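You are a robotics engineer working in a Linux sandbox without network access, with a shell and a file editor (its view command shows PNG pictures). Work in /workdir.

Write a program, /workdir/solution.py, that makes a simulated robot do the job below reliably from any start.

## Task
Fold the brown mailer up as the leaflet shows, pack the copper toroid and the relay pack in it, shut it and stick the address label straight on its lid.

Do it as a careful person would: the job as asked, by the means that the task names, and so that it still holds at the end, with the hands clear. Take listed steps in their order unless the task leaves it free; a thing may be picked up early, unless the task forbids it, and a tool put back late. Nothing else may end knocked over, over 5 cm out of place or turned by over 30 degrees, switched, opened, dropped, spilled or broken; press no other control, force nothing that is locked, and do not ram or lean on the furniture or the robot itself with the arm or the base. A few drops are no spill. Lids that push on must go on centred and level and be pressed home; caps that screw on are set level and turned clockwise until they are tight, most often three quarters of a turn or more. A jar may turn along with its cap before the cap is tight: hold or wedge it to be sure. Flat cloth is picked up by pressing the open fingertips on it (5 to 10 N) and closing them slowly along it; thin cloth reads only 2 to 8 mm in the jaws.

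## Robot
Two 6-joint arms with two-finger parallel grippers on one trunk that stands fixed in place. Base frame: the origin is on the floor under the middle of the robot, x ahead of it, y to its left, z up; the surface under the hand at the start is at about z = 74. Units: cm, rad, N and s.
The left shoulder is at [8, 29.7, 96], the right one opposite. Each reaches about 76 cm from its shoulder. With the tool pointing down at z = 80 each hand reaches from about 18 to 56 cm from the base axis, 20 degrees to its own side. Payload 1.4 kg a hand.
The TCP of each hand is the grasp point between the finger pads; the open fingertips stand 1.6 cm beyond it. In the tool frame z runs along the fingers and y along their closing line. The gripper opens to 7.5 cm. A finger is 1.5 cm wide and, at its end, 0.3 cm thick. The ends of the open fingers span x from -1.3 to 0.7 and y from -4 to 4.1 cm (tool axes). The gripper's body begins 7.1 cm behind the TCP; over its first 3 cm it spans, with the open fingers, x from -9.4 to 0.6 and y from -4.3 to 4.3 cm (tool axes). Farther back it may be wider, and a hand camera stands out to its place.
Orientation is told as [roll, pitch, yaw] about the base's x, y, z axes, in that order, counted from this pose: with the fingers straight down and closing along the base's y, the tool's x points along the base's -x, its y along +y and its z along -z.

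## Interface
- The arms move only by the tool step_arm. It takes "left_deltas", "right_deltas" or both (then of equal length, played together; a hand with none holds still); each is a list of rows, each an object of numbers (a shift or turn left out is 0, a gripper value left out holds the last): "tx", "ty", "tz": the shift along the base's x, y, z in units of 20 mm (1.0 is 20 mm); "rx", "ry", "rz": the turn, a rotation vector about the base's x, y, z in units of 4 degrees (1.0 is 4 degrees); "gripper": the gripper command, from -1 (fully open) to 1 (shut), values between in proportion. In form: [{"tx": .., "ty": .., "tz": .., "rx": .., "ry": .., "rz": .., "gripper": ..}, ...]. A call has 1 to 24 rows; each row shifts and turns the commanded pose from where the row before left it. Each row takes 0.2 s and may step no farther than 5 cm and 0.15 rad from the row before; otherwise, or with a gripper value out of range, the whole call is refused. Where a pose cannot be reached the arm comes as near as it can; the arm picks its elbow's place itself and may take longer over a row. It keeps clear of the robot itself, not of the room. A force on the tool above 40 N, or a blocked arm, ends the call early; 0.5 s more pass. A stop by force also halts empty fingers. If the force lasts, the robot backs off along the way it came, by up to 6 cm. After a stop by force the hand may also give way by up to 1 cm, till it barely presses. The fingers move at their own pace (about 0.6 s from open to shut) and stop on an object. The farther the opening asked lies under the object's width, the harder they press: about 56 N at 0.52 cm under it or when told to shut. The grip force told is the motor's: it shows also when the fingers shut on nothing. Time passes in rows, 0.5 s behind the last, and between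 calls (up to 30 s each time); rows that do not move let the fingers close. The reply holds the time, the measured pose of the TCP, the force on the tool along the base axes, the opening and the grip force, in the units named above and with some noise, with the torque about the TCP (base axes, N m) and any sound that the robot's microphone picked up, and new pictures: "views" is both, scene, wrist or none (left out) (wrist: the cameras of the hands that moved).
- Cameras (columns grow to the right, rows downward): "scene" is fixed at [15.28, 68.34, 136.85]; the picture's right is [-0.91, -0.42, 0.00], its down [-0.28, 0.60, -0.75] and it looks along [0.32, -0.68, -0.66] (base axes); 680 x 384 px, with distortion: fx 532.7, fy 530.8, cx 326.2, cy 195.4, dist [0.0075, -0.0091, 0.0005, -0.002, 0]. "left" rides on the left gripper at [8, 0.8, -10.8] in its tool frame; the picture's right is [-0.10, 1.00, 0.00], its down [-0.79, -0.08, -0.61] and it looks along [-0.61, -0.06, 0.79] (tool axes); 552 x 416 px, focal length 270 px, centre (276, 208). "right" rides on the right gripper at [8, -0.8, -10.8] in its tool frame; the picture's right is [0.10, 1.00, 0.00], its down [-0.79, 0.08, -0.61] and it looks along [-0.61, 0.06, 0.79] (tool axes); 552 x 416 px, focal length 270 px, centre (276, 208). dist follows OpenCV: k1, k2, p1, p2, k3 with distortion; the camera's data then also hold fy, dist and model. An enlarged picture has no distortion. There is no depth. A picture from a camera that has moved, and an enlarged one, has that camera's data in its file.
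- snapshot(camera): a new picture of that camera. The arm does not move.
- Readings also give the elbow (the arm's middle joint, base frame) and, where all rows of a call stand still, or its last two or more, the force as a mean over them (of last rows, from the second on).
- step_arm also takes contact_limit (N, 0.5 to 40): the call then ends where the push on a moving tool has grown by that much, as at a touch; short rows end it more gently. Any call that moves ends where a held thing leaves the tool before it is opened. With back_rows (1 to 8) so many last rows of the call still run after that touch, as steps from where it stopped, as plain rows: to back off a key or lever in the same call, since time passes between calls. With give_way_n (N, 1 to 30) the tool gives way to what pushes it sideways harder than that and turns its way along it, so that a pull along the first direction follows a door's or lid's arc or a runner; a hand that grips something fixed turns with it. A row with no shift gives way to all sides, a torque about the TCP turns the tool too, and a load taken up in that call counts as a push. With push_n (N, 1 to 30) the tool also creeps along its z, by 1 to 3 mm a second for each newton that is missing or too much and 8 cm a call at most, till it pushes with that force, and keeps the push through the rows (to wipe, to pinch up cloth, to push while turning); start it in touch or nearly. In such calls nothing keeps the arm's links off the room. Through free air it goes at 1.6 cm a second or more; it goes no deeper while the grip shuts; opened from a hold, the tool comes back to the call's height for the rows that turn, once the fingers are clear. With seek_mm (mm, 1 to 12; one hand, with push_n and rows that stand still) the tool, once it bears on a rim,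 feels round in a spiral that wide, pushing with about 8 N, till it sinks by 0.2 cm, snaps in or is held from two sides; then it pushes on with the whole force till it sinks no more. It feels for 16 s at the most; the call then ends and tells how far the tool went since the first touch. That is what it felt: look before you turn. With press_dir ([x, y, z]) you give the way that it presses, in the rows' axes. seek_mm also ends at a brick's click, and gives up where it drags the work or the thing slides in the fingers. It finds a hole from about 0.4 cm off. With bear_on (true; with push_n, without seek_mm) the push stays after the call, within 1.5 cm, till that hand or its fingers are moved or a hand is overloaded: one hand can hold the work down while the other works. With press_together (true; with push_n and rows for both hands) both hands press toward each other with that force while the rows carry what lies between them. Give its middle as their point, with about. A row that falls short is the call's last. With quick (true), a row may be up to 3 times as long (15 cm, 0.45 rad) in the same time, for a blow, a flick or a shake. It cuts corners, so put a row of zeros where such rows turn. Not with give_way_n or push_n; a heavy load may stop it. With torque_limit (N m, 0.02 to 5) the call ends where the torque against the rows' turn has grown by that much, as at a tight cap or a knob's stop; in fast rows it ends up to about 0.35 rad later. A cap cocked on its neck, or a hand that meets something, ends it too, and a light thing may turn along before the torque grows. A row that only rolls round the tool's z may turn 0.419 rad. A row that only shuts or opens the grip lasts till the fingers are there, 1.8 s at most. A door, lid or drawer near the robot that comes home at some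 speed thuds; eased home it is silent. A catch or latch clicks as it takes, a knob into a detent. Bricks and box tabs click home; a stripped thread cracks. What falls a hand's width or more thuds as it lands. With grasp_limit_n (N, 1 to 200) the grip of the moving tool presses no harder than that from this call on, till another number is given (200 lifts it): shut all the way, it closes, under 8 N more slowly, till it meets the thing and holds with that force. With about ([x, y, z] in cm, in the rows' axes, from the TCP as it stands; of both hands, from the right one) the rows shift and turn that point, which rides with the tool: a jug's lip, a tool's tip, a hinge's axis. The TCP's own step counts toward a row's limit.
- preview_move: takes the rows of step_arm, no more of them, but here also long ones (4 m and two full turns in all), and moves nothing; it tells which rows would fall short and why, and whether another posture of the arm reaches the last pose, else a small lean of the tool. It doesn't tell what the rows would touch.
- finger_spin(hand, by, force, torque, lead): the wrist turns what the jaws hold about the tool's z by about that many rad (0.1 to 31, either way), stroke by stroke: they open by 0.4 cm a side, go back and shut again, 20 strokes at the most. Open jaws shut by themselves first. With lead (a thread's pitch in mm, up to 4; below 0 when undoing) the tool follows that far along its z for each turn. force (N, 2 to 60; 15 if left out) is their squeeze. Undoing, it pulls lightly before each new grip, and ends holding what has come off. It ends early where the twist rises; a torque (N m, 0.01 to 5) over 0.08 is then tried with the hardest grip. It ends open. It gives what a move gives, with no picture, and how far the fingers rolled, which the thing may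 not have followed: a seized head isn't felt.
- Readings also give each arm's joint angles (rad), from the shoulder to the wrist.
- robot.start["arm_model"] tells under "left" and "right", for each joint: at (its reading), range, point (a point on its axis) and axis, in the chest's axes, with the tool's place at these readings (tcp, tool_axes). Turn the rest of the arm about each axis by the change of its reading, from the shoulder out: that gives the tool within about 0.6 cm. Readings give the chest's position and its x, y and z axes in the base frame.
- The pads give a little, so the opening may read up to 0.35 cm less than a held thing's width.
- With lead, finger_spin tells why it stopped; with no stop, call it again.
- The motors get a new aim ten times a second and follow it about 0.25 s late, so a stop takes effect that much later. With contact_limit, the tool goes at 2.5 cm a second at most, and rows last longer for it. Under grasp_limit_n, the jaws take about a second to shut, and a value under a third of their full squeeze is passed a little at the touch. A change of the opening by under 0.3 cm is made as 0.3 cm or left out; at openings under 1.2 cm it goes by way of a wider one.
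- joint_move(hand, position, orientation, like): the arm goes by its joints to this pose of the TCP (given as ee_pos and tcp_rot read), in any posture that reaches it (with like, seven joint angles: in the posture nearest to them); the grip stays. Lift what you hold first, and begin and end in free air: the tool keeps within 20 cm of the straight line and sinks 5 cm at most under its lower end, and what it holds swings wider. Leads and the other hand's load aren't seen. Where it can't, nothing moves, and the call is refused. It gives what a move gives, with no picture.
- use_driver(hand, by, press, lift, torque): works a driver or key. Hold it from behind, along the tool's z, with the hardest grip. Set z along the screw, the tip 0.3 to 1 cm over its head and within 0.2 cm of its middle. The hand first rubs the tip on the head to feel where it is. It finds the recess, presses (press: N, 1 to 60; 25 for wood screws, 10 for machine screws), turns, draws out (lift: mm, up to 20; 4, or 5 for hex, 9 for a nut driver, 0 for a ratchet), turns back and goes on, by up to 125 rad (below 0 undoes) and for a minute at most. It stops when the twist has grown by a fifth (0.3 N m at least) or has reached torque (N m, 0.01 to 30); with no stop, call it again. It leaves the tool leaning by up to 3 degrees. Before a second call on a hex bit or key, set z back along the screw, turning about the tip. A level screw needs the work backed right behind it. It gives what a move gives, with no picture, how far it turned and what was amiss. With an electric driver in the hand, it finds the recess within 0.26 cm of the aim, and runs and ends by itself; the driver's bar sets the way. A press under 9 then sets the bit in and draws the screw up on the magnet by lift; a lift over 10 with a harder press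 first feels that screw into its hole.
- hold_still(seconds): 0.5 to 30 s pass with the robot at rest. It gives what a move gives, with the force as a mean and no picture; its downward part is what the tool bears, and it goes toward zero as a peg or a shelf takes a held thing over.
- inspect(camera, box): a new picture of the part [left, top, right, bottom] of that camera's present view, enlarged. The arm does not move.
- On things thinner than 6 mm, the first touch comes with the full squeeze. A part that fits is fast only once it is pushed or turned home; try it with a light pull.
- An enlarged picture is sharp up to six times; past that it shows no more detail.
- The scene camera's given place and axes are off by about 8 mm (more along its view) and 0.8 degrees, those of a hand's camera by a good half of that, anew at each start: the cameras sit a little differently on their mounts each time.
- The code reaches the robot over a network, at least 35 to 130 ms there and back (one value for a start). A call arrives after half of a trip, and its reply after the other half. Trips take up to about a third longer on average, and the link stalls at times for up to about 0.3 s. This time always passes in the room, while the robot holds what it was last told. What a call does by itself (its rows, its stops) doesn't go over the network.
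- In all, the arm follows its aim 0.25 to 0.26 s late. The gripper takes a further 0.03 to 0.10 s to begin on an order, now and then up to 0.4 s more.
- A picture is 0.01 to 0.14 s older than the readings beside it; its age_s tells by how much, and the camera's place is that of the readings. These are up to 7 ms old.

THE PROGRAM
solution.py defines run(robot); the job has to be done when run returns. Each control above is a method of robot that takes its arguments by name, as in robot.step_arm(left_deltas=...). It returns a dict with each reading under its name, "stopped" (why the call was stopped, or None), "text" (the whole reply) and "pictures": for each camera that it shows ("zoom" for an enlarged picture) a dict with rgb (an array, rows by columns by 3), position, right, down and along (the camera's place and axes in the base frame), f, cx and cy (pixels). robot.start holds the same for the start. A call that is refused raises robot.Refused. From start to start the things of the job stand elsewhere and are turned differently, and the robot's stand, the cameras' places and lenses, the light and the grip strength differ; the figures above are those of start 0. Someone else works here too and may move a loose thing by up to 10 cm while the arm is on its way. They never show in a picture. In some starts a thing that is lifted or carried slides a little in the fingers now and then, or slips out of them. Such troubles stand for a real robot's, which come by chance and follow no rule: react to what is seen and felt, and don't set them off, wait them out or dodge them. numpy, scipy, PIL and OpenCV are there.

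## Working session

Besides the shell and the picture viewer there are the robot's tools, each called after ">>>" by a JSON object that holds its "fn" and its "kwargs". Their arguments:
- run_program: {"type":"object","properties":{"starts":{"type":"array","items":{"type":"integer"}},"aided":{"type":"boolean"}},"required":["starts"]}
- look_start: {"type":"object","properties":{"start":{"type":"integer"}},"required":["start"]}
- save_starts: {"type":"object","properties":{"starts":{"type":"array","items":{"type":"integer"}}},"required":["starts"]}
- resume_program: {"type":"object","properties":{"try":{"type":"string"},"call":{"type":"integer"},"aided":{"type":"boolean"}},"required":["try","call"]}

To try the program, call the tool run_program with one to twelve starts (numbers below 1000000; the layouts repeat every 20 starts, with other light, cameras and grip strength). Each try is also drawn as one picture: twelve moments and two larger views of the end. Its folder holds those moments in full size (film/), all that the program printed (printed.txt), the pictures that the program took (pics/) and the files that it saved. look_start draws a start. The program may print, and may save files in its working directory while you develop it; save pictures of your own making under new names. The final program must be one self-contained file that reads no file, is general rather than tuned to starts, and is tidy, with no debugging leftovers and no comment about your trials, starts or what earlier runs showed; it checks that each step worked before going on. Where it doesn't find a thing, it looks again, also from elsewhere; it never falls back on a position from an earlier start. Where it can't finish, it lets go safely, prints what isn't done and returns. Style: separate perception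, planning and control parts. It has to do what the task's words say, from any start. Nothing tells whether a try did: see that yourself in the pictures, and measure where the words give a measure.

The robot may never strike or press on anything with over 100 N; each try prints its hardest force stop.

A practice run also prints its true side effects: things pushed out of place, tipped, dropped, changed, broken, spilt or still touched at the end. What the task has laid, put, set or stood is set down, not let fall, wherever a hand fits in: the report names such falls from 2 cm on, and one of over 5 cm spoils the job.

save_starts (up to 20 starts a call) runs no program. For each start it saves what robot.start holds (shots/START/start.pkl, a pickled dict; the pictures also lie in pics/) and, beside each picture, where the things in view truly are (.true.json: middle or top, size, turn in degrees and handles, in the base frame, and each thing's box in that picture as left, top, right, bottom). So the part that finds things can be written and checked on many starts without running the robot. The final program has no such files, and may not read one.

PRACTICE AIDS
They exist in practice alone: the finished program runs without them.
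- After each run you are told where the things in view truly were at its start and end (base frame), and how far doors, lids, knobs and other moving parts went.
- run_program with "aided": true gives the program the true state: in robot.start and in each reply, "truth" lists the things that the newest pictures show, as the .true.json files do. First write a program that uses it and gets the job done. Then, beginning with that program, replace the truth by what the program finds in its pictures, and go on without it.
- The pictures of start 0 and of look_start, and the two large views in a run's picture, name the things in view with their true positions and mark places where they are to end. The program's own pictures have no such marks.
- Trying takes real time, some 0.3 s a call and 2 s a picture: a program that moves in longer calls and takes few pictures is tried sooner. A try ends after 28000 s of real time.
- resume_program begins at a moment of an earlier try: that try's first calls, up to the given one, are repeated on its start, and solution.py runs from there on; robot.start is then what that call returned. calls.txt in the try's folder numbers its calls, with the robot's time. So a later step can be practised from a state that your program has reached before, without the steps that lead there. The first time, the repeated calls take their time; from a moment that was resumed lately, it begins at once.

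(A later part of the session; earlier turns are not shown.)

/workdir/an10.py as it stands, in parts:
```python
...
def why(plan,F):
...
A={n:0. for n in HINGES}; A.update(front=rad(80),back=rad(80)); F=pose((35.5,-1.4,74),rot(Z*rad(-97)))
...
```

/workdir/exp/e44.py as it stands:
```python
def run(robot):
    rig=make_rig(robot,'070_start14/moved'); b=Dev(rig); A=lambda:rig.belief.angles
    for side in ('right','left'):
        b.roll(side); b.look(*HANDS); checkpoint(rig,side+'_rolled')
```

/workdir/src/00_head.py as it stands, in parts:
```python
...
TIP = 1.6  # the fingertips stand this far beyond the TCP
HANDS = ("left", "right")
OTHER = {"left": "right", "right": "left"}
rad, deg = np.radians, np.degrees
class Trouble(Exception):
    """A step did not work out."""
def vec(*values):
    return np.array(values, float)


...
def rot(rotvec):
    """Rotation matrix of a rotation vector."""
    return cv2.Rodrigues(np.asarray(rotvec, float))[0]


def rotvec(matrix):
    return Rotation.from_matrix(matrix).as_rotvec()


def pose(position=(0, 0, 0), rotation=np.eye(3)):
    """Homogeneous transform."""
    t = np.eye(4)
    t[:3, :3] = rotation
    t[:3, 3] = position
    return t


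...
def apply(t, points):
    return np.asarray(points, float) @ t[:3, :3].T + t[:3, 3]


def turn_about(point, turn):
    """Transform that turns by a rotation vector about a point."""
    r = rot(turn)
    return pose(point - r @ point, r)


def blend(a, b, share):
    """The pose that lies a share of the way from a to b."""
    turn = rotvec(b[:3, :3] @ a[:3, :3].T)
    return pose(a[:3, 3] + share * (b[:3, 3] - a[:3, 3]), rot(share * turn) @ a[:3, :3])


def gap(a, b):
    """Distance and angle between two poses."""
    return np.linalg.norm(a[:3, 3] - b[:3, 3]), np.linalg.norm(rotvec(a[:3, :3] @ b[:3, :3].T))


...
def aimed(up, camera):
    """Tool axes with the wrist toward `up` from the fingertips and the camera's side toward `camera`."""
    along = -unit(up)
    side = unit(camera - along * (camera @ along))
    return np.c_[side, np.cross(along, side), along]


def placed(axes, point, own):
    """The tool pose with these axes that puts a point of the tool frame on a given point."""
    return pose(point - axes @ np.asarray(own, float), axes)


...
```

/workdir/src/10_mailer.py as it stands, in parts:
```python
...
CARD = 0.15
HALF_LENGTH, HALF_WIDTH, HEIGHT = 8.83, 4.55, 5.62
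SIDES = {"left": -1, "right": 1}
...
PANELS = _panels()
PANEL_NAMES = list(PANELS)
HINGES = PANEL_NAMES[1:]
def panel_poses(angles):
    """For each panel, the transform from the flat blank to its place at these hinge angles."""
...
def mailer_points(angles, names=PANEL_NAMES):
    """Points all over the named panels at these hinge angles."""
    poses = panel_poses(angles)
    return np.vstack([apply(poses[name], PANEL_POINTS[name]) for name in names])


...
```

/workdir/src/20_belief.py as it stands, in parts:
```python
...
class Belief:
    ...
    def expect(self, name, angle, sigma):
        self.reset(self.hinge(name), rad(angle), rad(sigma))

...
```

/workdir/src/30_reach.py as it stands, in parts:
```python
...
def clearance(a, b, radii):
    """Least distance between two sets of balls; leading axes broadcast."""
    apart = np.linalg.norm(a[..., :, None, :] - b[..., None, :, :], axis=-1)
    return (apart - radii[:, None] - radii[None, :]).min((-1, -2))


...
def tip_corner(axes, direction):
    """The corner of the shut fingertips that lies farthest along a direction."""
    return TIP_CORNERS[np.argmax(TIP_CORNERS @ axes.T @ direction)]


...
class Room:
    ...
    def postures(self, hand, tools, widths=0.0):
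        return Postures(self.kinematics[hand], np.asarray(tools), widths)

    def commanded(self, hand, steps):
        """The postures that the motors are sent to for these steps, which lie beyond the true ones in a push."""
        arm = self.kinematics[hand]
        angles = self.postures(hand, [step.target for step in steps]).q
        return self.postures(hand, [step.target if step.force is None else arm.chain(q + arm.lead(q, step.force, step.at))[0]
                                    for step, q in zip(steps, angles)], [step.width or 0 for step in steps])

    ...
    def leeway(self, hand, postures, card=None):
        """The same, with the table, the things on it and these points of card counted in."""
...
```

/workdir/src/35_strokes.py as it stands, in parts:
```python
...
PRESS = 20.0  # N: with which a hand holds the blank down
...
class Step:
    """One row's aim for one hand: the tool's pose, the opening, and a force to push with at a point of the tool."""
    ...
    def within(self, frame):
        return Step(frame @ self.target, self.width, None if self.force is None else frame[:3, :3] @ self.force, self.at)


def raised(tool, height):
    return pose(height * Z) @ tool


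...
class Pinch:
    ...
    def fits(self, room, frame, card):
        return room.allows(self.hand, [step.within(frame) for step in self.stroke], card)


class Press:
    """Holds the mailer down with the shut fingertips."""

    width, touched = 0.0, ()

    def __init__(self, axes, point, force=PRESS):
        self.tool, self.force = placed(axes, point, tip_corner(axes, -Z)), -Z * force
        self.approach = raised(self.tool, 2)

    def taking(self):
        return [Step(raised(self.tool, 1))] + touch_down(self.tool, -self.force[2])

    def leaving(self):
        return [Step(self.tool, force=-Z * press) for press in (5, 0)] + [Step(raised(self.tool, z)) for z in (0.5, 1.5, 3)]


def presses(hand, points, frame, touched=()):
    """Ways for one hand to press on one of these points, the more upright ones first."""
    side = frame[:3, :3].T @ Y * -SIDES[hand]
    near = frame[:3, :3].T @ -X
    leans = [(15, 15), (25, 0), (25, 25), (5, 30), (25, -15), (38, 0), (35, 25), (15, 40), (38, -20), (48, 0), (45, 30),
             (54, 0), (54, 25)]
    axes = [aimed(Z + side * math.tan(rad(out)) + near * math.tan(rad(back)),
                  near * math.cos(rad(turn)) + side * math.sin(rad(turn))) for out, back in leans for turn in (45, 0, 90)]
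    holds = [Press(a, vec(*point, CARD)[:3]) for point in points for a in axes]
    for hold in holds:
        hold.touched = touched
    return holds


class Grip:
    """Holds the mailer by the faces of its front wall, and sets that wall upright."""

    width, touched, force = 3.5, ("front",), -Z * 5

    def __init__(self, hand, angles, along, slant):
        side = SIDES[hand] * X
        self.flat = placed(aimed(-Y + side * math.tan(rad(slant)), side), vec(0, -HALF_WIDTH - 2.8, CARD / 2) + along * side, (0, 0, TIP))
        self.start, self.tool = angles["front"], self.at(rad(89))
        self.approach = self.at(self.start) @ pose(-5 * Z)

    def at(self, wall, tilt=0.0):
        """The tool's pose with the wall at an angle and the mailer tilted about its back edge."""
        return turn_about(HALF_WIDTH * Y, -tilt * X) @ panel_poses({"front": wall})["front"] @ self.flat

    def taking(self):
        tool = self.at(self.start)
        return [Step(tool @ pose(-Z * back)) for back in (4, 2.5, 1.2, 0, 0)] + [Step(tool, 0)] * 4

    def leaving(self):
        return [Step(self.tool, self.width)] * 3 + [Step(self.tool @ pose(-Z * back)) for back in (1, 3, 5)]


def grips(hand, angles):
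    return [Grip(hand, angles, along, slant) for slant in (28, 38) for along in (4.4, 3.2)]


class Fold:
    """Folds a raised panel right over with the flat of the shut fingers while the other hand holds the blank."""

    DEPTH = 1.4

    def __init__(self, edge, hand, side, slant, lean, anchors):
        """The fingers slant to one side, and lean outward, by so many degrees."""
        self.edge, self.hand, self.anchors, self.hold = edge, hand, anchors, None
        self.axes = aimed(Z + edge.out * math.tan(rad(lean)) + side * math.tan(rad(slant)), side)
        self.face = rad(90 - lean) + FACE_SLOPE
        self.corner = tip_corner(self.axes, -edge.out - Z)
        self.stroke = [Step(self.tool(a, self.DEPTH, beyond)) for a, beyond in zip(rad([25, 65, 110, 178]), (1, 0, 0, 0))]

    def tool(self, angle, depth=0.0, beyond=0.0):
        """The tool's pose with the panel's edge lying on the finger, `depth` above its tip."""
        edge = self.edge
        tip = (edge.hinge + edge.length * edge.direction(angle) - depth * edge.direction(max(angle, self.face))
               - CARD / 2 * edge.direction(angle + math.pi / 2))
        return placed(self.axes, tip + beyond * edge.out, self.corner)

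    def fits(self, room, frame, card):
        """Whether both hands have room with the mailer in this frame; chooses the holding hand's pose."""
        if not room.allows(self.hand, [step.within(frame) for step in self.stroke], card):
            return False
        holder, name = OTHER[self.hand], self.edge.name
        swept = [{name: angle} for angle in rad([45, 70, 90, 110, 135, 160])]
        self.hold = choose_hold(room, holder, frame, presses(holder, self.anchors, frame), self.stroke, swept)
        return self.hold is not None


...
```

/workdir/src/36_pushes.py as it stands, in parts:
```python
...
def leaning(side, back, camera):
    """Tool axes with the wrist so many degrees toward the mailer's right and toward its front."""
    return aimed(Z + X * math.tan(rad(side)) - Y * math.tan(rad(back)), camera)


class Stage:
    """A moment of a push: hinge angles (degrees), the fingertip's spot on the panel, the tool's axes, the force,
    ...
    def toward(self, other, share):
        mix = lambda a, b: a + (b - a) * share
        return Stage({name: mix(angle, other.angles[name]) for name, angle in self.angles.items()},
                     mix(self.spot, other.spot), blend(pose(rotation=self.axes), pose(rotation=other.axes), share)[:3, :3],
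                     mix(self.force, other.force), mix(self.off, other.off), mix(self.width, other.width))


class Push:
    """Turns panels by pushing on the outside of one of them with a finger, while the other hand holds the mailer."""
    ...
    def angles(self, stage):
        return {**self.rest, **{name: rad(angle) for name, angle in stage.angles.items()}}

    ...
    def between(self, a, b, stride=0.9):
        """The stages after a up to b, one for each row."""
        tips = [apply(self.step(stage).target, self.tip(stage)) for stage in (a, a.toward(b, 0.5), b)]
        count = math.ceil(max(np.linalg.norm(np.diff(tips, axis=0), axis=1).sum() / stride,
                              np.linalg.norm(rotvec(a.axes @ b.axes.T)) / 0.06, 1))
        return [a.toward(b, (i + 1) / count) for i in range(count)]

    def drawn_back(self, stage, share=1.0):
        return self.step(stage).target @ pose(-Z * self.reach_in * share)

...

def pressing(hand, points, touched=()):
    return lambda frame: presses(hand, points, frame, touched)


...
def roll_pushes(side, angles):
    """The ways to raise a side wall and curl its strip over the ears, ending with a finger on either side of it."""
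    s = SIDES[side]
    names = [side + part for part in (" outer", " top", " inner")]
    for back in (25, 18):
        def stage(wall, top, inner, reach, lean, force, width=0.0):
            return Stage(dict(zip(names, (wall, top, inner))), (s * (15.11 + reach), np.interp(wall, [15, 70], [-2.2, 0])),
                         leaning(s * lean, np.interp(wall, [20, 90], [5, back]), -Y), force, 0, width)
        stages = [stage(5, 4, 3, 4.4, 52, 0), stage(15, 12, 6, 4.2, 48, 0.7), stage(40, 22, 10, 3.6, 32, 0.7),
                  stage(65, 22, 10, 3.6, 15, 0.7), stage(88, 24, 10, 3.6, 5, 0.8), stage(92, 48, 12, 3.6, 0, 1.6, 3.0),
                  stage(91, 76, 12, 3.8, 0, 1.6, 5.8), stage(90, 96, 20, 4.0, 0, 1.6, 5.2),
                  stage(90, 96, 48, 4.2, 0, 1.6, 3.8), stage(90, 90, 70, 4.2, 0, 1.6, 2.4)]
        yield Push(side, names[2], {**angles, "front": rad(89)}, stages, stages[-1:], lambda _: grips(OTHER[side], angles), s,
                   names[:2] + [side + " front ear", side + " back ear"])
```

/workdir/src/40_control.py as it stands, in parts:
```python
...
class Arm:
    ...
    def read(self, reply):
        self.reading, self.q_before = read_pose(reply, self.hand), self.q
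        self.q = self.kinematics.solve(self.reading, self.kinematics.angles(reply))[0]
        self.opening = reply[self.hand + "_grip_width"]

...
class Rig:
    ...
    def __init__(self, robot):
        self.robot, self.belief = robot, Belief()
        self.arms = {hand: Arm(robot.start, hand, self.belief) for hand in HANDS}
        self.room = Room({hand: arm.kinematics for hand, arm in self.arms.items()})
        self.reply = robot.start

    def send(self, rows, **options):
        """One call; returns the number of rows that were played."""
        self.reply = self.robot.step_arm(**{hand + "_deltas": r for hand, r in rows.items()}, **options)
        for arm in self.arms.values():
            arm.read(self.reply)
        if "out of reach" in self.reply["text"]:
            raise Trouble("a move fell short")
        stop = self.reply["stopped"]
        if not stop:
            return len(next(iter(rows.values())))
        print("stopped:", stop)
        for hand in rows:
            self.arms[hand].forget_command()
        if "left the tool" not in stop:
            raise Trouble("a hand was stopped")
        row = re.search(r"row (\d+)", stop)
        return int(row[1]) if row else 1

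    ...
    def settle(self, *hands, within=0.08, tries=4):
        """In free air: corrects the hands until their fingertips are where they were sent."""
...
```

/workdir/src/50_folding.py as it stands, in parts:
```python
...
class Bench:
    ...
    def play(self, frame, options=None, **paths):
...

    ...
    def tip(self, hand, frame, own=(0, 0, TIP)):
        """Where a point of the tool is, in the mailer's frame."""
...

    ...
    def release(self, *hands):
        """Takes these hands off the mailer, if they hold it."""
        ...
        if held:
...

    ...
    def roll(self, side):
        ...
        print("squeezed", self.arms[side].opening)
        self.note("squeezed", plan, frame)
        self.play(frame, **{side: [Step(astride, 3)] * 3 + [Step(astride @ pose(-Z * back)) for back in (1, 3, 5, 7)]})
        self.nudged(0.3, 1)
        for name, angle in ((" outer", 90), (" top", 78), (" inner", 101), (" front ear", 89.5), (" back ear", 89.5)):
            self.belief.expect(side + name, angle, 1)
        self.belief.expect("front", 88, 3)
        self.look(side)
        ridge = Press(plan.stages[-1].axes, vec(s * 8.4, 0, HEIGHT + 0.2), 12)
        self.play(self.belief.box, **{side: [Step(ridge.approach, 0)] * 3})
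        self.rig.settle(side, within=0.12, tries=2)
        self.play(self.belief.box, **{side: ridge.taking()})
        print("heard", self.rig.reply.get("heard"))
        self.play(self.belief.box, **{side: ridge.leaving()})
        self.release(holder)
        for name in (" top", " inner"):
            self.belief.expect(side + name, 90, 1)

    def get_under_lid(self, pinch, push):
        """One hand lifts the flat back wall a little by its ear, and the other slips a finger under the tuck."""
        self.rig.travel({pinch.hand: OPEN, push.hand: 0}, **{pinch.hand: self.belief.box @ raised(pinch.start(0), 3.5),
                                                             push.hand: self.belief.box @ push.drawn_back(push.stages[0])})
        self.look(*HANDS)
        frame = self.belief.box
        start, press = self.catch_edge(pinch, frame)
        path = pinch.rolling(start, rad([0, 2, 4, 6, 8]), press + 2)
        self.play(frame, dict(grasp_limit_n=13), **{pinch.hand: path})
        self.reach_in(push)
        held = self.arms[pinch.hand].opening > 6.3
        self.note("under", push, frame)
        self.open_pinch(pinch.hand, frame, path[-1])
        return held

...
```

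View /workdir/v/a.jpg

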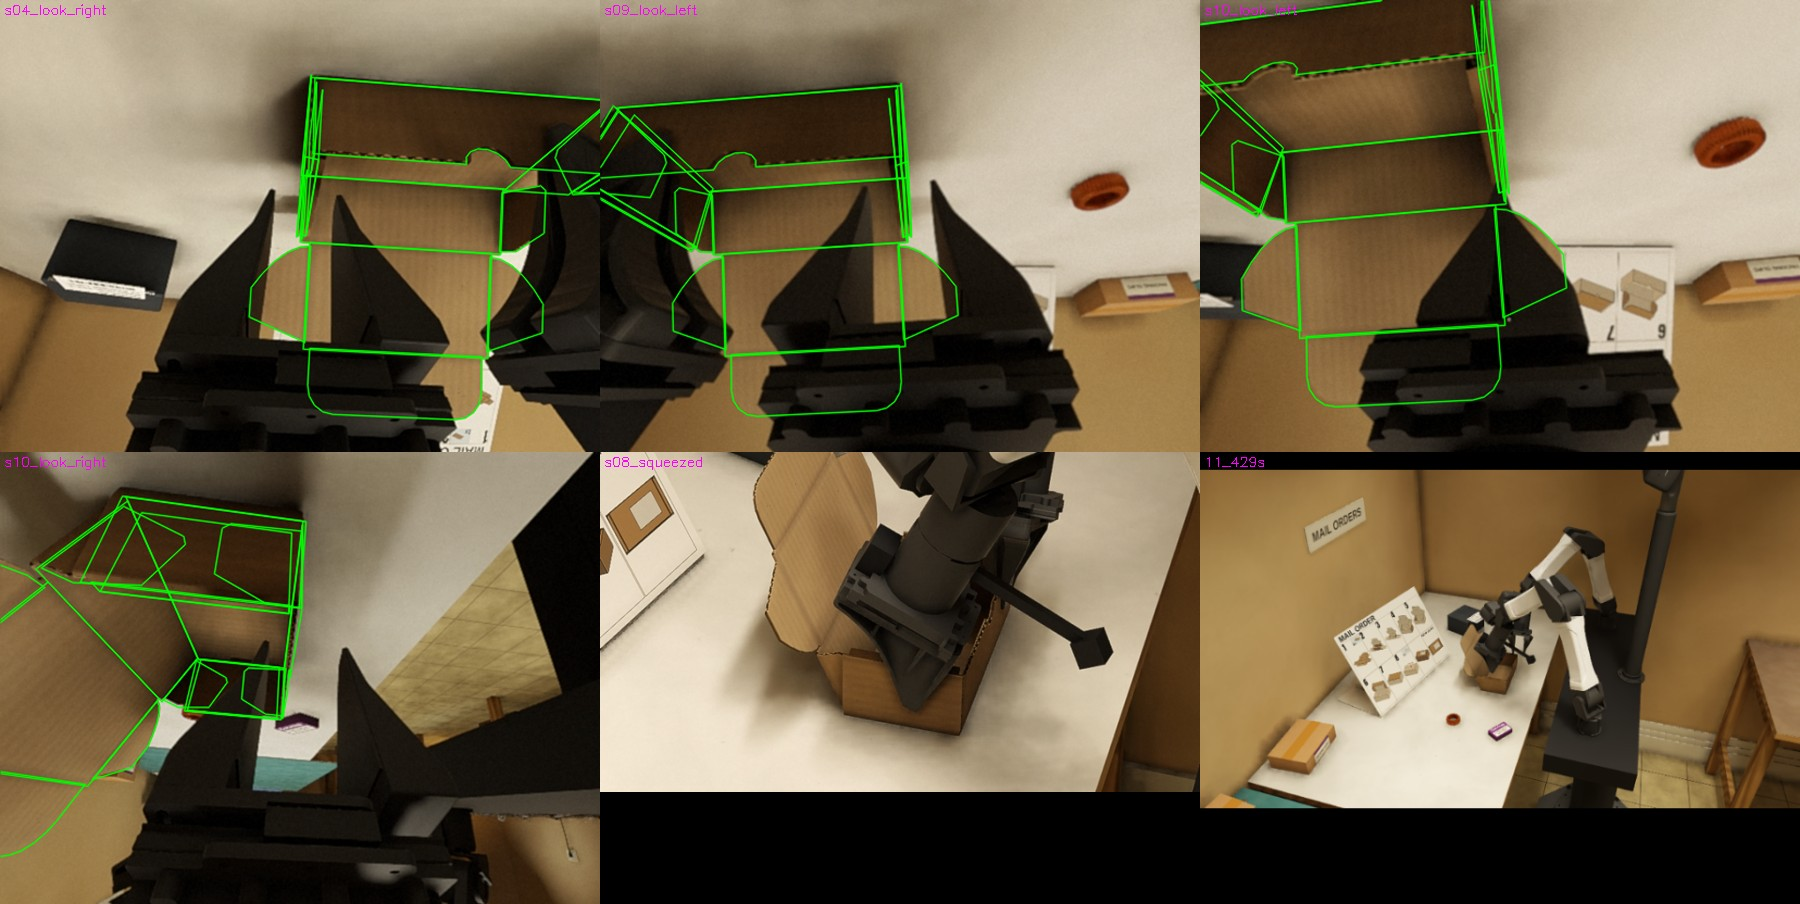

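```bash
cd /workdir
python3 - <<'E'
s=open('src/40_control.py').read()
s=s.replace("        self.reply = robot.start\n","        self.reply, self.clicks = robot.start, 0\n")
s=s.replace("""            arm.read(self.reply)
        if "out of reach\"""","""            arm.read(self.reply)
        self.clicks += "click" in str(self.reply.get("heard"))
        if "out of reach\"""")
open('src/40_control.py','w').write(s)

s=open('src/35_strokes.py').read()
s=s.replace('''    width, touched = 0.0, ()

    def __init__(self, axes, point, force=PRESS):
        self.tool, self.force = placed(axes, point, tip_corner(axes, -Z)), -Z * force
''','''    touched = ()

    def __init__(self, axes, point, force=PRESS, width=0.0):
        self.tool, self.force, self.width = placed(axes, point, tip_corner(axes, -Z)), -Z * force, width
''')
open('src/35_strokes.py','w').write(s)

s=open('src/36_pushes.py').read()
s=s.replace('''        tips = [apply(self.step(stage).target, self.tip(stage)) for stage in (a, a.toward(b, 0.5), b)]
        count = math.ceil(max(np.linalg.norm(np.diff(tips, axis=0), axis=1).sum() / stride,
                              np.linalg.norm(rotvec(a.axes @ b.axes.T)) / 0.06, 1))
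''','''        stages = (a, a.toward(b, 0.5), b)
        tools = [self.step(stage).target for stage in stages]
        tips = [apply(tool, self.tip(stage)) for tool, stage in zip(tools, stages)]
        count = math.ceil(max(np.linalg.norm(np.diff(tips, axis=0), axis=1).sum() / stride, gap(tools[0], tools[2])[1] / 0.07, 1))
''')
s=s.replace('''def pressing(hand''','''class Swing(Push):
    """Turns a panel that is gripped by its faces; the stages give the tool's axes in the flat blank."""

    def step(self, stage, more=0.0):
        poses = panel_poses(self.angles(stage))
        return Step(poses[self.panel] @ placed(stage.axes, vec(*stage.spot, CARD / 2), (0, 0, TIP)), stage.width,
                    poses[PANELS[self.panel][0]][:3, 1] * stage.force)


def pressing(hand''')
s+='''

def tuck_swings(angles):
    """The ways to crease the tuck while the lid stands open."""
    start = deg(angles["back"])
    for wall in (68, 76, 84):
        for slant in (55, 68, 42):
            for hand, s in SIDES.items():
                for camera in (s * X, -s * X):
                    axes = aimed(Y + s * X * math.tan(rad(slant)), camera)
                    stage = lambda back, tuck, pull, width: Stage({"back": back, "lid": 0, "tuck": tuck}, (4.3 * s, 21.2), axes, pull, 0, width)
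                    stages = [stage(start, 0, 0, 4), stage(start, 0, 0, 0), stage(wall, 55, 2, 0), stage(wall, 114, 2, 0)]
                    yield Swing(hand, "tuck", angles, stages, [stage(wall, 66, 0, 0), stage(wall, 66, 0, 4)],
                                lambda _, hand=hand: grips(OTHER[hand], angles), touched=["lid"])


def wing_pushes(side, angles):
    """The ways to sweep a wing round with one finger and squeeze it onto the lid with the other."""
    s, name = SIDES[side], side + " wing"
    for lean in (58, 48, 68):
        for camera in (Z, -Z):
            axes = leaning(s * lean, 0, camera)
            stage = lambda wall, wing, force, width, off=0.0: Stage({"back": wall, name: wing}, (11.2 * s, 15.2), axes, force, off, width)
            stages = [stage(deg(angles["back"]), 0, 0, 0, 1.5), stage(92, 5, 1, 0), stage(92, 35, 1.8, 0), stage(92, 65, 1.8, 4.2),
                      stage(90, 95, 1.6, 4.9), stage(88, 125, 1.2, 4.0), stage(88, 150, 0.5, 2.4), stage(88, 168, 0, 1.0)]
            yield Push(side, name, angles, stages, [stage(86, 130, 0, 4.2), stage(84, 92, 0, 5.2, 0.8)],
                       lambda _: grips(OTHER[side], angles), int(np.sign(-axes[1, 1])), ["lid"])


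def on_ridge(hand):
    """Holds on top of a finished side wall."""
    s = SIDES[hand]
    return pressing(hand, [(8.45 * s, v, HEIGHT + 0.2) for v in (-1.5, -3)], [hand + part for part in (" outer", " top", " inner", " front ear", " back ear")])


def lid_pushes(angles, end=58):
    """The ways to bend the lid forward until the wings are between the side walls."""
    for lean, back in ((25, 0), (35, 0), (35, 12)):
        for hand, s in SIDES.items():
            stage = lambda wall, lid, force, off=0.0: Stage({"back": wall, "lid": lid}, (0, 16.5), leaning(s * lean, back, -Y), force, off)
            stages = [stage(deg(angles["back"]), deg(angles["lid"]), 0, 1.5)] + [stage(92, lid, 1.8) for lid in np.linspace(10, end, 3)]
            yield Push(hand, "lid", angles, stages, [stage(86, 0.5 * end, 0, 0.8)], on_ridge(OTHER[hand]), touched=["tuck"])


def shut_pushes(angles):
    """The ways to lead the tuck in behind the front wall with one finger, ending with the other on the lid."""
    start = [deg(angles[name]) for name in ("back", "lid", "tuck")]
    for lean in (22, 32, 12):
        for hand, s in SIDES.items():
            axes = leaning(s * lean, 11, s * X)
            stage = lambda state, force, off=0.0: Stage(dict(zip(("back", "lid", "tuck"), state)), (2 * s, 22.2), axes, force, off, 5.2)
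            stages = [stage(start, 0, 1.5), stage((86, max(start[1], 42), 85), 2), stage((86, 57, 104), 2.5), stage((86, 68, 106), 2.5)]
            yield Push(hand, "tuck", angles, stages, stages[-1:], on_ridge(OTHER[hand]), int(np.sign(-axes[1, 1])), ["lid", "front"])
'''
open('src/36_pushes.py','w').write(s)

s=open('src/50_folding.py').read()
old=s[s.index("        ridge = Press(plan.stages[-1].axes"):s.index("    def get_under_lid")]
new='''        self.press_home(side, plan.stages[-1].axes)
        self.release(holder)

    def press_home(self, side, axes):
        """Presses on a rolled wall until its tab clicks."""
        clicks = self.rig.clicks
        for across in (8.5, 8.2, 8.8):
            ridge = Press(axes, vec(SIDES[side] * across, 0, HEIGHT + 0.2), 14, 0.5)
            ridge.tool = placed(axes, vec(SIDES[side] * (across - 0.25), 0, HEIGHT + 0.2), tip_corner(axes, -Z) * [1, 0, 1])
            self.play(self.belief.box, **{side: [Step(raised(ridge.tool, 1.2), 0.5)] * 3})
            self.rig.settle(side, within=0.12, tries=2)
            self.play(self.belief.box, **{side: ridge.taking() + ridge.leaving()})
            if self.rig.clicks > clicks:
                for name in (" top", " inner"):
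                    self.belief.expect(side + name, 90, 1)
                return
        raise Trouble(f"the {side} wall's tab did not click")

'''
s=s.replace(old,new)
open('src/50_folding.py','w').write(s)
E
cat an10.py; cat an13.py
```

```text
from an7 import *
def why(plan,F):
    s=plan; frame=F
    stages = s.stages[:1] + [a.toward(b, share) for a, b in zip(s.stages, s.stages[1:]) for share in (0.5, 1)]
    stroke=[s.step(x) for x in stages]+[Step(s.drawn_back(x),x.width) for x in (s.stages[0],s.returns[-1])]
    P=room.postures(s.hand,[frame@x.target for x in stroke],[x.width for x in stroke])
    print(s.hand,'margin',deg(P.margin).min().round(),'lee %.1f'%room.leeway(s.hand,P).min(),'cmd %.1f'%room.body_leeway(s.hand,room.commanded(s.hand,[x.within(F) for x in stroke])).min(),end=' ')
    g=[]
    for st_,x in zip(stages,stroke):
        p=room.postures(s.hand,F@x.target,x.width); best=(9,)
        for n in PANEL_NAMES:
            c=apply(F,mailer_points(s.angles(st_),[n])); c=c[c[:,2]>74.6]
            if len(c):
                d=cKDTree(c).query(p.centres)[0]-p.radii
                if n in s.touched: d[:FINGER_BALLS]=9
                best=min(best,(round(d.min(),1),n,int(d.argmin())))
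        g.append(best)
    k=np.argmin([b[0] for b in g]); print([float(b[0]) for b in g],g[k][1:],'fits',plan.fits(room,F,None))
A={n:0. for n in HINGES}; A.update(front=rad(80),back=rad(80)); F=pose((35.5,-1.4,74),rot(Z*rad(-97)))
if __name__=='__main__':
    print(FINGER_BALLS,len(HAND_BALLS))
    for p in ear_pushes('right back ear',A): why(p,F)
from an10 import *
A.update(front=rad(71),back=rad(65)); A.update({n:rad(88) for n in HINGES if 'ear' in n})
for x,yaw in ((35.5,-97),(38,-90),(40,-90)):
  F=pose((x,-1.4,74),rot(Z*rad(yaw)))
  for side in HANDS:
    B=dict(A)
    if side=='left': B.update({'right '+n:rad(90) for n in ('outer','top','inner')},front=rad(88))
    for p in roll_pushes(side,B):
        why(p,F)
```

```bash
cd /workdir; python3 - <<'E'
s=open('src/35_strokes.py').read()
s=s.replace('''        self.tool, self.force, self.width = placed(axes, point, tip_corner(axes, -Z)), -Z * force, width
''','''        lowest = tip_corner(axes, -Z) * [1, abs(axes[2, 1]) > 0.05, 1]
        self.tool, self.force, self.width = placed(axes, point, lowest), -Z * force, width
''')
open('src/35_strokes.py','w').write(s)
s=open('src/50_folding.py').read()
s=s.replace('''        for across in (8.5, 8.2, 8.8):''','''        for across in (8.25, 7.9, 8.6):''')
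s=s.replace('''            ridge.tool = placed(axes, vec(SIDES[side] * (across - 0.25), 0, HEIGHT + 0.2), tip_corner(axes, -Z) * [1, 0, 1])
''','')
open('src/50_folding.py','w').write(s)
E
cat an7.py | head -20
cat > an15.py <<'E'
from an10 import *
A.update(front=rad(88),back=rad(65)); A.update({n:rad(89) for n in HINGES if any(k in n for k in ('ear','outer','top','inner'))})
import itertools
for x,yaw in ((40.5,-89),(37,-90),(34,-90)):
  F=pose((x,-.8,74),rot(Z*rad(yaw))); print('==',x)
  B=dict(A)
  print('tuck',''.join('X' if p.fits(room,F,None) else '.' for p in tuck_swings(B)))
  B.update(tuck=rad(62),back=rad(72))
  for side in HANDS: print(side,''.join('X' if p.fits(room,F,None) else '.' for p in wing_pushes(side,B)))
  B.update({'left wing':rad(92),'right wing':rad(92),'back':rad(82)})
  print('lid',''.join('X' if p.fits(room,F,None) else '.' for p in lid_pushes(B)))
  B.update(lid=rad(32),back=rad(86))
  print('shut',''.join('X' if p.fits(room,F,None) else '.' for p in shut_pushes(B)))
E
python3 build.py exp/dev.py exp/skills.py exp/e44.py; python3 an15.py
```

```text
import pickle,glob,time,sys
for f in sorted(glob.glob('src/*.py')): exec(open(f).read())
np.set_printoptions(precision=1,suppress=True,linewidth=200)
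st=pickle.load(open('shots/14/start.pkl','rb')); room=Room({h:Kinematics(st,h) for h in HANDS})
def test(opts,up,yaws=(-130,-110,-90),xs=range(26,42,3),ys=range(-16,17,4)):
    pts=mailer_points({n:rad(90) for n in up}); pts=pts[pts[:,2]>.5]
    for x in xs:
        row=''
        for yaw in yaws:
          for y in ys:
            F=pose((x,y,74),rot(Z*rad(yaw))); ch='.'
            for k,c in enumerate(opts):
                if c.fits(room,F,apply(F,pts)): ch=str(k); break
            row+='%3s'%ch
          row+='  |'
        print(x,row)
if __name__=='__main__':
  up=[]
  for n in ('tuck','right wing','left wing','front'):
    print(n,'pinch'); test(pinches(n),up); print(n,'fold'); test(folds(n),up); up.append(n)
== 40.5
tuck ....................................
left ......
right ......
lid ..X.X.
shut XXXXXX
== 37
tuck ....................................
left ......
right ......
lid X.X.X.
shut XXXXXX
== 34
tuck ....................................
left ......
right ......
lid ......
shut XXXXXX
```

```bash
cd /workdir; cat > an16.py <<'E'
from an10 import *
A.update(front=rad(88),back=rad(65)); A.update({n:rad(89) for n in HINGES if any(k in n for k in ('ear','outer','top','inner'))})
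F=pose((39,-.8,74),rot(Z*rad(-90))); B=dict(A)
def why2(p):
    stages = p.stages[:1] + [a.toward(b, share) for a, b in zip(p.stages, p.stages[1:]) for share in (0.5, 1)]
    stroke=[p.step(x) for x in stages]
    P=room.postures(p.hand,[F@x.target for x in stroke],[x.width for x in stroke]); print('  q',deg(P.q[0]).round(),deg(P.q[-1]).round())
    why(p,F)
for p in list(tuck_swings(B))[:12]:
    if p.hand=='left': why2(p)
B.update(tuck=rad(62),back=rad(72))
for p in wing_pushes('left',B): why2(p)
E
python3 an16.py
```

```text
  q [ 16.  75.  14.  92.  31. -62.] [  28.   53.  142. -106.   63.  -91.]
left margin -33.0 lee -6.6 cmd -6.6 [4.2, 3.8, 3.6, 3.6, 3.5, 3.3, 2.6] ('front', 46) fits False
  q [ 11.  61.  57.  71.  32. 109.] [ 15.  54. 130. -95.  50.  89.]
left margin -7.0 lee -1.5 cmd -1.9 [3.0, 2.4, 2.0, 2.0, 1.8, 1.4, 0.5] ('left wing', 37) fits False
  q [ 13.  58.  54.  59.  20. -54.] [  21.   53.  138. -102.   43.  -91.]
left margin -14.0 lee -2.8 cmd -3.3 [3.9, 3.5, 3.3, 3.2, 3.1, 2.9, 2.5] ('left wing', 6) fits False
  q [ 10.  56.  75.  48.  20. 117.] [ 12.  55. 121. -88.  34.  89.]
left margin 0.0 lee 0.1 cmd -0.2 [2.4, 1.6, 1.1, 0.8, 0.4, 0.2, -0.1] ('left wing', 33) fits False
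  q [ 19.  74.  14.  99.  43. -64.] [  36.   53.  142. -107.   84.  -91.]
left margin -33.0 lee -6.6 cmd -6.6 [4.3, 3.9, 3.8, 3.8, 3.7, 3.5, 2.7] ('front', 46) fits False
  q [ 13.  70.  32.  92.  44. 107.] [  20.   53.  137. -102.   68.   89.]
left margin -33.0 lee -6.6 cmd -6.6 [3.5, 3.0, 2.7, 2.6, 2.5, 2.3, 1.9] ('left wing', 27) fits False
  q [ 2. 52. 89. 35. 32. 95.] [ 13.  40. 111.   9.  34. 114.]
left margin 4.0 lee 0.9 cmd 0.9 [5.4, 5.1, 4.9, 4.9, 4.8, 4.3, 4.1, 3.6, 3.2, 2.5, 2.1, 1.6, 1.5, 1.2, 1.1] ('tuck', 13) fits False
  q [  8.  42.  89.  36.  33. -74.] [ 20.  31. 107.  14.  37. -56.]
left margin 30.0 lee 6.0 cmd 6.0 [4.7, 4.5, 4.4, 4.3, 4.1, 3.5, 3.2, 2.5, 1.9, 1.2, 0.3, -0.3, -0.3, -0.4, -0.2] ('tuck', 11) fits False
  q [ 4. 48. 89. 38. 42. 96.] [ 15.  37. 108.  20.  44. 112.]
left margin 6.0 lee 1.3 cmd 1.3 [5.4, 5.0, 4.8, 4.8, 4.8, 4.3, 4.1, 3.5, 3.0, 2.3, 1.6, 1.2, 0.9, 0.6, 0.4] ('tuck', 13) fits False
  q [ 12.  41.  85.  41.  43. -73.] [ 23.  31. 101.  25.  47. -58.]
left margin 35.0 lee 7.0 cmd 7.0 [4.1, 4.0, 3.9, 3.8, 3.6, 3.1, 2.5, 1.9, 1.2, 0.5, -0.3, -0.3, -0.6, -0.2, -0.3] ('tuck', 11) fits False
  q [ 1. 57. 89. 30. 22. 94.] [ 12.  45. 114.  -6.  25. 119.]
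left margin -1.0 lee -0.3 cmd -0.3 [5.4, 5.1, 5.0, 4.9, 4.8, 4.3, 4.1, 3.6, 3.3, 2.9, 2.5, 2.2, 2.0, 1.9, 1.8] ('tuck', 13) fits False
  q [  6.  44.  92.  30.  23. -75.] [ 17.  32. 113.  -1.  27. -51.]
left margin 20.0 lee 4.0 cmd 4.0 [5.1, 4.8, 4.7, 4.7, 4.5, 3.9, 3.6, 2.8, 2.2, 1.4, 1.0, 0.4, -0.2, -0.2, -0.2] ('tuck', 10) fits False
```

```bash
cd /workdir; python3 - <<'E'
s=open('src/35_strokes.py').read()
old=s[s.index("class Grip:"):s.index("class Fold:")]
new='''class Grip:
    """Holds the mailer by the faces of a panel."""

    width, force = 3.5, -Z * 5

    def __init__(self, tool, touched, first=None):
        """`first` is the pose in which the panel is taken, if that is another one."""
        self.tool, self.touched, self.first = tool, touched, tool if first is None else first
        self.approach = self.first @ pose(-5 * Z)

    def taking(self):
        return [Step(self.first @ pose(-Z * back)) for back in (4, 2.5, 1.2, 0, 0)] + [Step(self.first, 0)] * 4

    def leaving(self):
        return [Step(self.tool, self.width)] * 3 + [Step(self.tool @ pose(-Z * back)) for back in (1, 3, 5)]


class FrontGrip(Grip):
    """Holds the mailer by its front wall, and sets that wall upright."""

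    def __init__(self, hand, angles, along, slant):
        side = SIDES[hand] * X
        self.flat = placed(aimed(-Y + side * math.tan(rad(slant)), side), vec(0, -HALF_WIDTH - 2.8, CARD / 2) + along * side, (0, 0, TIP))
        self.start = angles["front"]
        super().__init__(self.at(rad(89)), ("front",), self.at(self.start))

    def at(self, wall, tilt=0.0):
        """The tool's pose with the wall at an angle and the mailer tilted about its back edge."""
        return turn_about(HALF_WIDTH * Y, -tilt * X) @ panel_poses({"front": wall})["front"] @ self.flat


def front_grips(hand, angles):
    return [FrontGrip(hand, angles, along, slant) for slant in (28, 38) for along in (4.4, 3.2)]


def side_wall(side):
    """The panels that make up a finished side wall."""
    return [side + part for part in (" outer", " top", " inner", " front ear", " back ear")]


def side_grips(hand):
    """Holds astride a finished side wall."""
    return [Grip(placed(aimed(Z - Y * math.tan(rad(lean)), -Y), vec(8.5 * SIDES[hand], v, 3.2), (0, 0, TIP)), side_wall(hand))
            for lean, v in ((35, -0.8), (42, -0.5), (25, -1.5))]


'''
s=s.replace(old,new)
open('src/35_strokes.py','w').write(s)
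s=open('src/36_pushes.py').read()
s=s.replace("lambda _: grips(OTHER[side], angles), s,","lambda _: front_grips(OTHER[side], angles), s,")
s=s.replace("lambda _, hand=hand: grips(OTHER[hand], angles), touched","lambda _, hand=hand: side_grips(OTHER[hand]), touched")
s=s.replace("lambda _: grips(OTHER[side], angles), int(","lambda _: side_grips(OTHER[side]), int(")
s=s.replace('''[hand + part for part in (" outer", " top", " inner", " front ear", " back ear")])''','side_wall(hand))')
s=s.replace("for wall in (68, 76, 84):\n        for slant in (55, 68, 42):","for wall in (61,):\n        for slant in (55, 62, 68, 76, 84):")
s=s.replace("stage(wall, 114, 2, 0)]","stage(wall, 112, 2, 0)]")
open('src/36_pushes.py','w').write(s)
E
python3 an15.py; sed -i 's/\[:12\]//; s/^for p in wing_p.*//' an16.py; python3 an16.py
```

```text
== 40.5
tuck ................X.X.
left ......
right ......
lid ..X.X.
shut XXXXXX
== 37
tuck ....................
left ......
right ......
lid X.X.X.
shut XXXXXX
== 34
tuck ....................
left ......
right ......
lid ......
shut XXXXXX
  q [ 16.  75.  14.  92.  31. -62.] [ 27.  46. 140. -92.  61. -86.]
left margin -33.0 lee -6.6 cmd -6.6 [4.2, 3.8, 3.6, 3.6, 3.5, 3.3, 3.0] ('left wing', 6) fits False
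  q [ 11.  61.  57.  71.  32. 109.] [ 14.  51. 127. -83.  49.  92.]
left margin -2.0 lee -0.4 cmd -0.4 [3.0, 2.4, 2.0, 2.0, 1.8, 1.4, 0.5] ('left wing', 37) fits False
  q [ 14.  64.  39.  74.  25. -59.] [ 23.  47. 138. -91.  51. -87.]
left margin -33.0 lee -6.6 cmd -6.6 [4.1, 3.7, 3.5, 3.4, 3.3, 3.1, 2.8] ('left wing', 6) fits False
  q [ 10.  58.  67.  60.  25. 112.] [ 13.  53. 122. -80.  40.  92.]
left margin 6.0 lee 1.2 cmd 1.2 [2.7, 2.0, 1.5, 1.5, 1.2, 0.6, 0.2] ('left wing', 37) fits False
  q [ 13.  58.  54.  59.  20. -54.] [ 20.  48. 136. -90.  42. -86.]
left margin -8.0 lee -1.7 cmd -1.7 [3.9, 3.5, 3.3, 3.2, 3.1, 2.9, 2.6] ('left wing', 6) fits False
  q [ 10.  56.  75.  48.  20. 117.] [ 11.  55. 117. -77.  33.  93.]
left margin 1.0 lee 0.2 cmd 0.1 [2.4, 1.6, 1.1, 0.8, 0.4, 0.2, -0.1] ('left wing', 33) fits False
  q [ 12.  51.  72.  33.  14. -40.] [ 16.  50. 131. -88.  30. -86.]
left margin 0.0 lee 0.0 cmd -0.5 [3.7, 3.2, 3.0, 2.9, 2.8, 2.6, 2.2] ('left wing', 9) fits False
  q [ 10.  53.  88.  22.  13. 133.] [ 10.  58. 110. -74.  24.  93.]
left margin -15.0 lee -2.9 cmd -3.0 [2.1, 1.2, 0.3, -0.3, -0.3, 0.0, -0.2] ('left wing', 37) fits False
  q [ 11.  48.  92. -15.  10.  -9.] [ 14.  52. 126. -86.  20. -85.]
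left margin 2.0 lee 0.4 cmd 0.0 [3.4, 2.9, 2.6, 2.5, 2.3, 2.1, 1.7] ('left wing', 58) fits False
  q [ 10.  54. 104. -32.   9. 170.] [ 10.  61. 102. -71.  16.  94.]
left margin -52.0 lee -10.5 cmd -10.5 [1.5, 1.0, 0.0, -0.7, -0.3, -0.2, -0.3] ('left wing', 42) fits False
```

```bash
cd /workdir; python3 - <<'E'
s=open('src/36_pushes.py').read()
old=s[s.index("class Swing(Push)"):s.index("def pressing(hand")]
s=s.replace(old,'')
old=s[s.index("def tuck_swings"):s.index("def wing_pushes")]
new='''def lid_grips(hand, angles):
    """Holds on the open lid, from the side and over its flat wing."""
    side = SIDES[hand] * X
    flat = lambda slant: placed(aimed(Y + side * math.tan(rad(slant)), side), vec(0, 13.6, CARD / 2) + 5.6 * side, (0, 0, TIP))
    holds = [Grip(panel_poses(angles)["lid"] @ flat(slant), ["lid", "back", hand + " wing"]) for slant in (68, 76, 60)]
    for hold in holds:
        hold.force = np.zeros(3)
    return holds


def tuck_pushes(angles):
    """The ways to crease the tuck while the other hand holds the open lid."""
    for lean, back in ((45, 0), (55, 0), (45, 15), (35, 0)):
        for hand, s in SIDES.items():
            stage = lambda tuck, force, off=0.0: Stage({"tuck": tuck}, (4.5 * s, 22.7), leaning(s * lean, back, -Y), force, off)
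            stages = [stage(0, 0, 1.5)] + [stage(tuck, 3) for tuck in (20, 50, 80, 112)]
            yield Push(hand, "tuck", angles, stages, [stage(62, 0, 0.8)], lambda _, hand=hand: lid_grips(OTHER[hand], angles))


'''
s=s.replace(old,new)
open('src/36_pushes.py','w').write(s)
E
cat >> an10.py <<'E'
def whyhold(s,frame):
    stages = s.stages[:1] + [a.toward(b, share) for a, b in zip(s.stages, s.stages[1:]) for share in (0.5, 1)]
    stroke=[s.step(x) for x in stages]+[Step(s.drawn_back(x),x.width) for x in (s.stages[0],s.returns[-1])]
    states=[s.angles(x) for x in stages]; hand=OTHER[s.hand]
    worker = room.commanded(s.hand, [step.within(frame) for step in stroke])
    for h in s.holds(frame)[:4]:
        p=room.postures(hand, frame @ np.array([h.tool, h.approach]), h.width); best=(9,)
        for n in PANEL_NAMES:
            if n in h.touched: continue
            c=apply(frame,np.vstack([mailer_points(a,[n]) for a in states])); c=c[c[:,2]>74.6]
            if len(c):
                d=(cKDTree(c).query(p.centres)[0]-p.radii).min(0); best=min(best,(round(float(d.min()),1),n,int(d.argmin())))
        print('     hold q',deg(p.q[0]).round(),'lee',room.leeway(hand,p).round(1),best,'arm %.1f'%clearance(p.centres[:,None],worker.centres,worker.radii).min())
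E
sed -i 's/tuck_swings/tuck_pushes/' an15.py
cat > an16.py <<'E'
from an10 import *
A.update(front=rad(88),back=rad(65)); A.update({n:rad(89) for n in HINGES if any(k in n for k in ('ear','outer','top','inner'))})
F=pose((39,-.8,74),rot(Z*rad(-90))); B=dict(A)
for p in list(tuck_pushes(B))[:4:2]: why(p,F); whyhold(p,F)
B.update(tuck=rad(62),back=rad(72))
for p in list(wing_pushes('left',B))[:1]: why(p,F); whyhold(p,F)
E
python3 an16.py
```

```text
left margin -33.0 lee -6.6 cmd -6.6 [4.1, 3.7, 3.5, 3.6, 3.5, 3.4, 3.2, 2.9, 2.1] ('lid', 27) fits False
     hold q [ 10.  56.  74.  48.  20. -62.] lee [3.6 3.2] (0.0, 'tuck', 30) arm 10.6
     hold q [  9.  54.  85.  29.  13. -52.] lee [1.8 2.2] (0.6, 'tuck', 30) arm 10.7
     hold q [ 12.  59.  65.  60.  27. -65.] lee [3.6 1.4] (-0.2, 'tuck', 33) arm 10.6
left margin -15.0 lee -3.1 cmd -3.1 [4.1, 3.6, 3.5, 3.5, 3.5, 3.3, 3.2, 2.7, 1.7] ('lid', 30) fits False
     hold q [ 10.  56.  74.  48.  20. -62.] lee [3.6 3.2] (0.0, 'tuck', 30) arm 10.6
     hold q [  9.  54.  85.  29.  13. -52.] lee [1.8 2.2] (0.6, 'tuck', 30) arm 10.7
     hold q [ 12.  59.  65.  60.  27. -65.] lee [3.6 1.4] (-0.2, 'tuck', 33) arm 10.5
left margin 4.0 lee 0.9 cmd 0.9 [5.4, 5.1, 4.9, 4.9, 4.8, 4.3, 4.1, 3.6, 3.2, 2.5, 2.1, 1.6, 1.5, 1.2, 1.1] ('tuck', 13) fits False
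     hold q [ 39.  24. 129.  -1. 111.  34.] lee [5.1 2.4] (-0.8, 'tuck', 48) arm 9.7
     hold q [ 41.  23. 135. -12. 116.  33.] lee [4.8 1.5] (-0.6, 'tuck', 49) arm 10.0
     hold q [ 37.  26. 121.  13. 105.  34.] lee [5.7 4.8] (-0.9, 'tuck', 48) arm 9.3
```

```bash
cd /workdir; python3 - <<'E'
s=open('src/35_strokes.py').read()
old=s[s.index("def side_wall(side)"):s.index("class Fold:")]
new='''def lid_grips(hand, angles, wall):
    """Holds on the open lid, from the side and over its flat wing, that set the back wall to an angle."""
    side = SIDES[hand] * X
    first, then = (panel_poses(state)["lid"] for state in (angles, {"back": wall}))
    flats = [placed(aimed(Y + side * math.tan(rad(slant)), side), vec(0, 12.6, CARD / 2) + 6.0 * side, (0, 0, TIP))
             for slant in (70, 77, 63)]
    return [Grip(then @ flat, ["lid", "back", hand + " wing"], first @ flat, 1) for flat in flats]


def ridge_presses(hand, width):
    """Holds with two fingertips on the front part of a finished side wall."""
    side = SIDES[hand] * X
    return [Press(aimed(Z + side * math.tan(rad(lean)), side), 8.55 * side + vec(0, width / 2 - 3.7, HEIGHT + 0.17), width=width,
                  touched=[hand + part for part in (" outer", " top", " inner", " front ear", " back ear", " wing")] + ["front", "lid"])
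            for lean in (55, 48, 62)]


'''
s=s.replace(old,new)
s=s.replace('''    touched = ()

    def __init__(self, axes, point, force=PRESS, width=0.0):
''','''    def __init__(self, axes, point, force=PRESS, width=0.0, touched=()):
''').replace("self.tool, self.force, self.width = placed(axes, point, lowest), -Z * force, width","self.tool, self.force, self.width, self.touched = placed(axes, point, lowest), -Z * force, width, touched")
s=s.replace("def presses(hand, points, frame, touched=()):","def presses(hand, points, frame):")
s=s.replace('''    holds = [Press(a, vec(*point, CARD)[:3]) for point in points for a in axes]
    for hold in holds:
        hold.touched = touched
    return holds
''','''    return [Press(a, vec(*point, CARD)) for point in points for a in axes]
''')
s=s.replace('''    width, force = 3.5, -Z * 5

    def __init__(self, tool, touched, first=None):
        """`first` is the pose in which the panel is taken, if that is another one."""
        self.tool, self.touched, self.first = tool, touched, tool if first is None else first
''','''    width = 3.5

    def __init__(self, tool, touched, first, force=5):
        """`first` is the pose in which the panel is taken."""
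        self.tool, self.touched, self.first, self.force = tool, touched, first, -Z * force
''')
s=s.replace('''+ [Step(self.first, 0)] * 4

''','''+ [Step(self.first, 0)] * 4 + self.setting()

    def setting(self):
        return [Step(blend(self.first, self.tool, share), force=self.force) for share in np.linspace(0.2, 1, 5)]

''')
s=s.replace('''    def at(self, wall, tilt=0.0):
        """The tool's pose with the wall at''','''    def setting(self):
        return []

    def at(self, wall, tilt=0.0):
        """The tool's pose with the wall at''')
open('src/35_strokes.py','w').write(s)
s=open('src/36_pushes.py').read()
old=s[s.index("def lid_grips"):s.index("def wing_pushes")]
new='''def tuck_pushes(angles, wall=rad(80)):
    """The ways to crease the tuck while the other hand holds the open lid."""
    for lean, back in ((45, 0), (55, 0), (45, 15), (35, 0)):
        for hand, s in SIDES.items():
            stage = lambda tuck, force, off=0.0: Stage({"tuck": tuck}, (4.5 * s, 22.7), leaning(s * lean, back, -Y), force, off)
            stages = [stage(0, 0, 1.5)] + [stage(tuck, 3) for tuck in (20, 50, 80, 112)]
            yield Push(hand, "tuck", {**angles, "back": wall}, stages, [stage(62, 0, 0.8)], among(lid_grips(OTHER[hand], angles, wall)))


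'''
s=s.replace(old,new)
old=s[s.index("def on_ridge"):s.index("def lid_pushes")]
s=s.replace(old,'')
s=s.replace("lambda _: side_grips(OTHER[side])","among(ridge_presses(OTHER[side], 5))").replace("lambda _: front_grips(OTHER[side], angles)","among(front_grips(OTHER[side], angles))")
s=s.replace("on_ridge(OTHER[hand])","among(ridge_presses(OTHER[hand], 3))")
s=s.replace('''def pressing(hand, points, touched=()):
    return lambda frame: presses(hand, points, frame, touched)
''','''def pressing(hand, points):
    return lambda frame: presses(hand, points, frame)


def among(holds):
    return lambda _: holds
''')
open('src/36_pushes.py','w').write(s)
E
python3 an16.py; python3 an15.py
```

```text
left margin 5.0 lee 1.0 cmd 1.0 [4.0, 3.7, 3.6, 3.5, 3.4, 3.2, 2.9, 2.2, 1.3] ('lid', 30) fits True
     hold q [ 11.  42. 101.  17.  21. -60.] lee [2.7 3.4] (1.1, 'tuck', 33) arm 11.4
     hold q [  9.  44. 107.   2.  14. -52.] lee [0.9 1.7] (1.6, 'tuck', 30) arm 11.5
     hold q [ 12.  42.  97.  27.  27. -63.] lee [4.6 2.7] (0.5, 'tuck', 33) arm 11.3
left margin 15.0 lee 3.0 cmd 3.0 [4.0, 3.6, 3.5, 3.4, 3.3, 3.1, 2.7, 1.8, 0.9] ('lid', 30) fits True
     hold q [ 11.  42. 101.  17.  21. -60.] lee [2.7 3.4] (1.1, 'tuck', 33) arm 11.3
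     hold q [  9.  44. 107.   2.  14. -52.] lee [0.9 1.7] (1.6, 'tuck', 30) arm 11.4
     hold q [ 12.  42.  97.  27.  27. -63.] lee [4.6 2.7] (0.5, 'tuck', 33) arm 11.3
left margin 4.0 lee 0.9 cmd 0.9 [5.4, 5.1, 4.9, 4.9, 4.8, 4.3, 4.1, 3.6, 3.2, 2.5, 2.1, 1.6, 1.5, 1.2, 1.1] ('tuck', 13) fits True
     hold q [ 15.  25. 126.   8.  38. -65.] lee [5.1 7.1] (2.1, 'tuck', 10) arm 12.4
     hold q [ 18.  24. 123.  13.  45. -64.] lee [7.  8.6] (1.2, 'tuck', 14) arm 12.2
     hold q [ 12.  28. 128.   3.  30. -65.] lee [3.2 5.2] (2.6, 'back', 1) arm 12.5
== 40.5
tuck ..X.XX..
left X.X...
right X.X.X.
lid ..X.XX
shut XXXXXX
== 37
tuck XXXXXXXX
left X.X...
right X.X.X.
lid XXXXXX
shut XXXXXX
== 34
tuck XXXXXXXX
left ..X...
right X.X...
lid XXXXXX
shut XXXXXX
```

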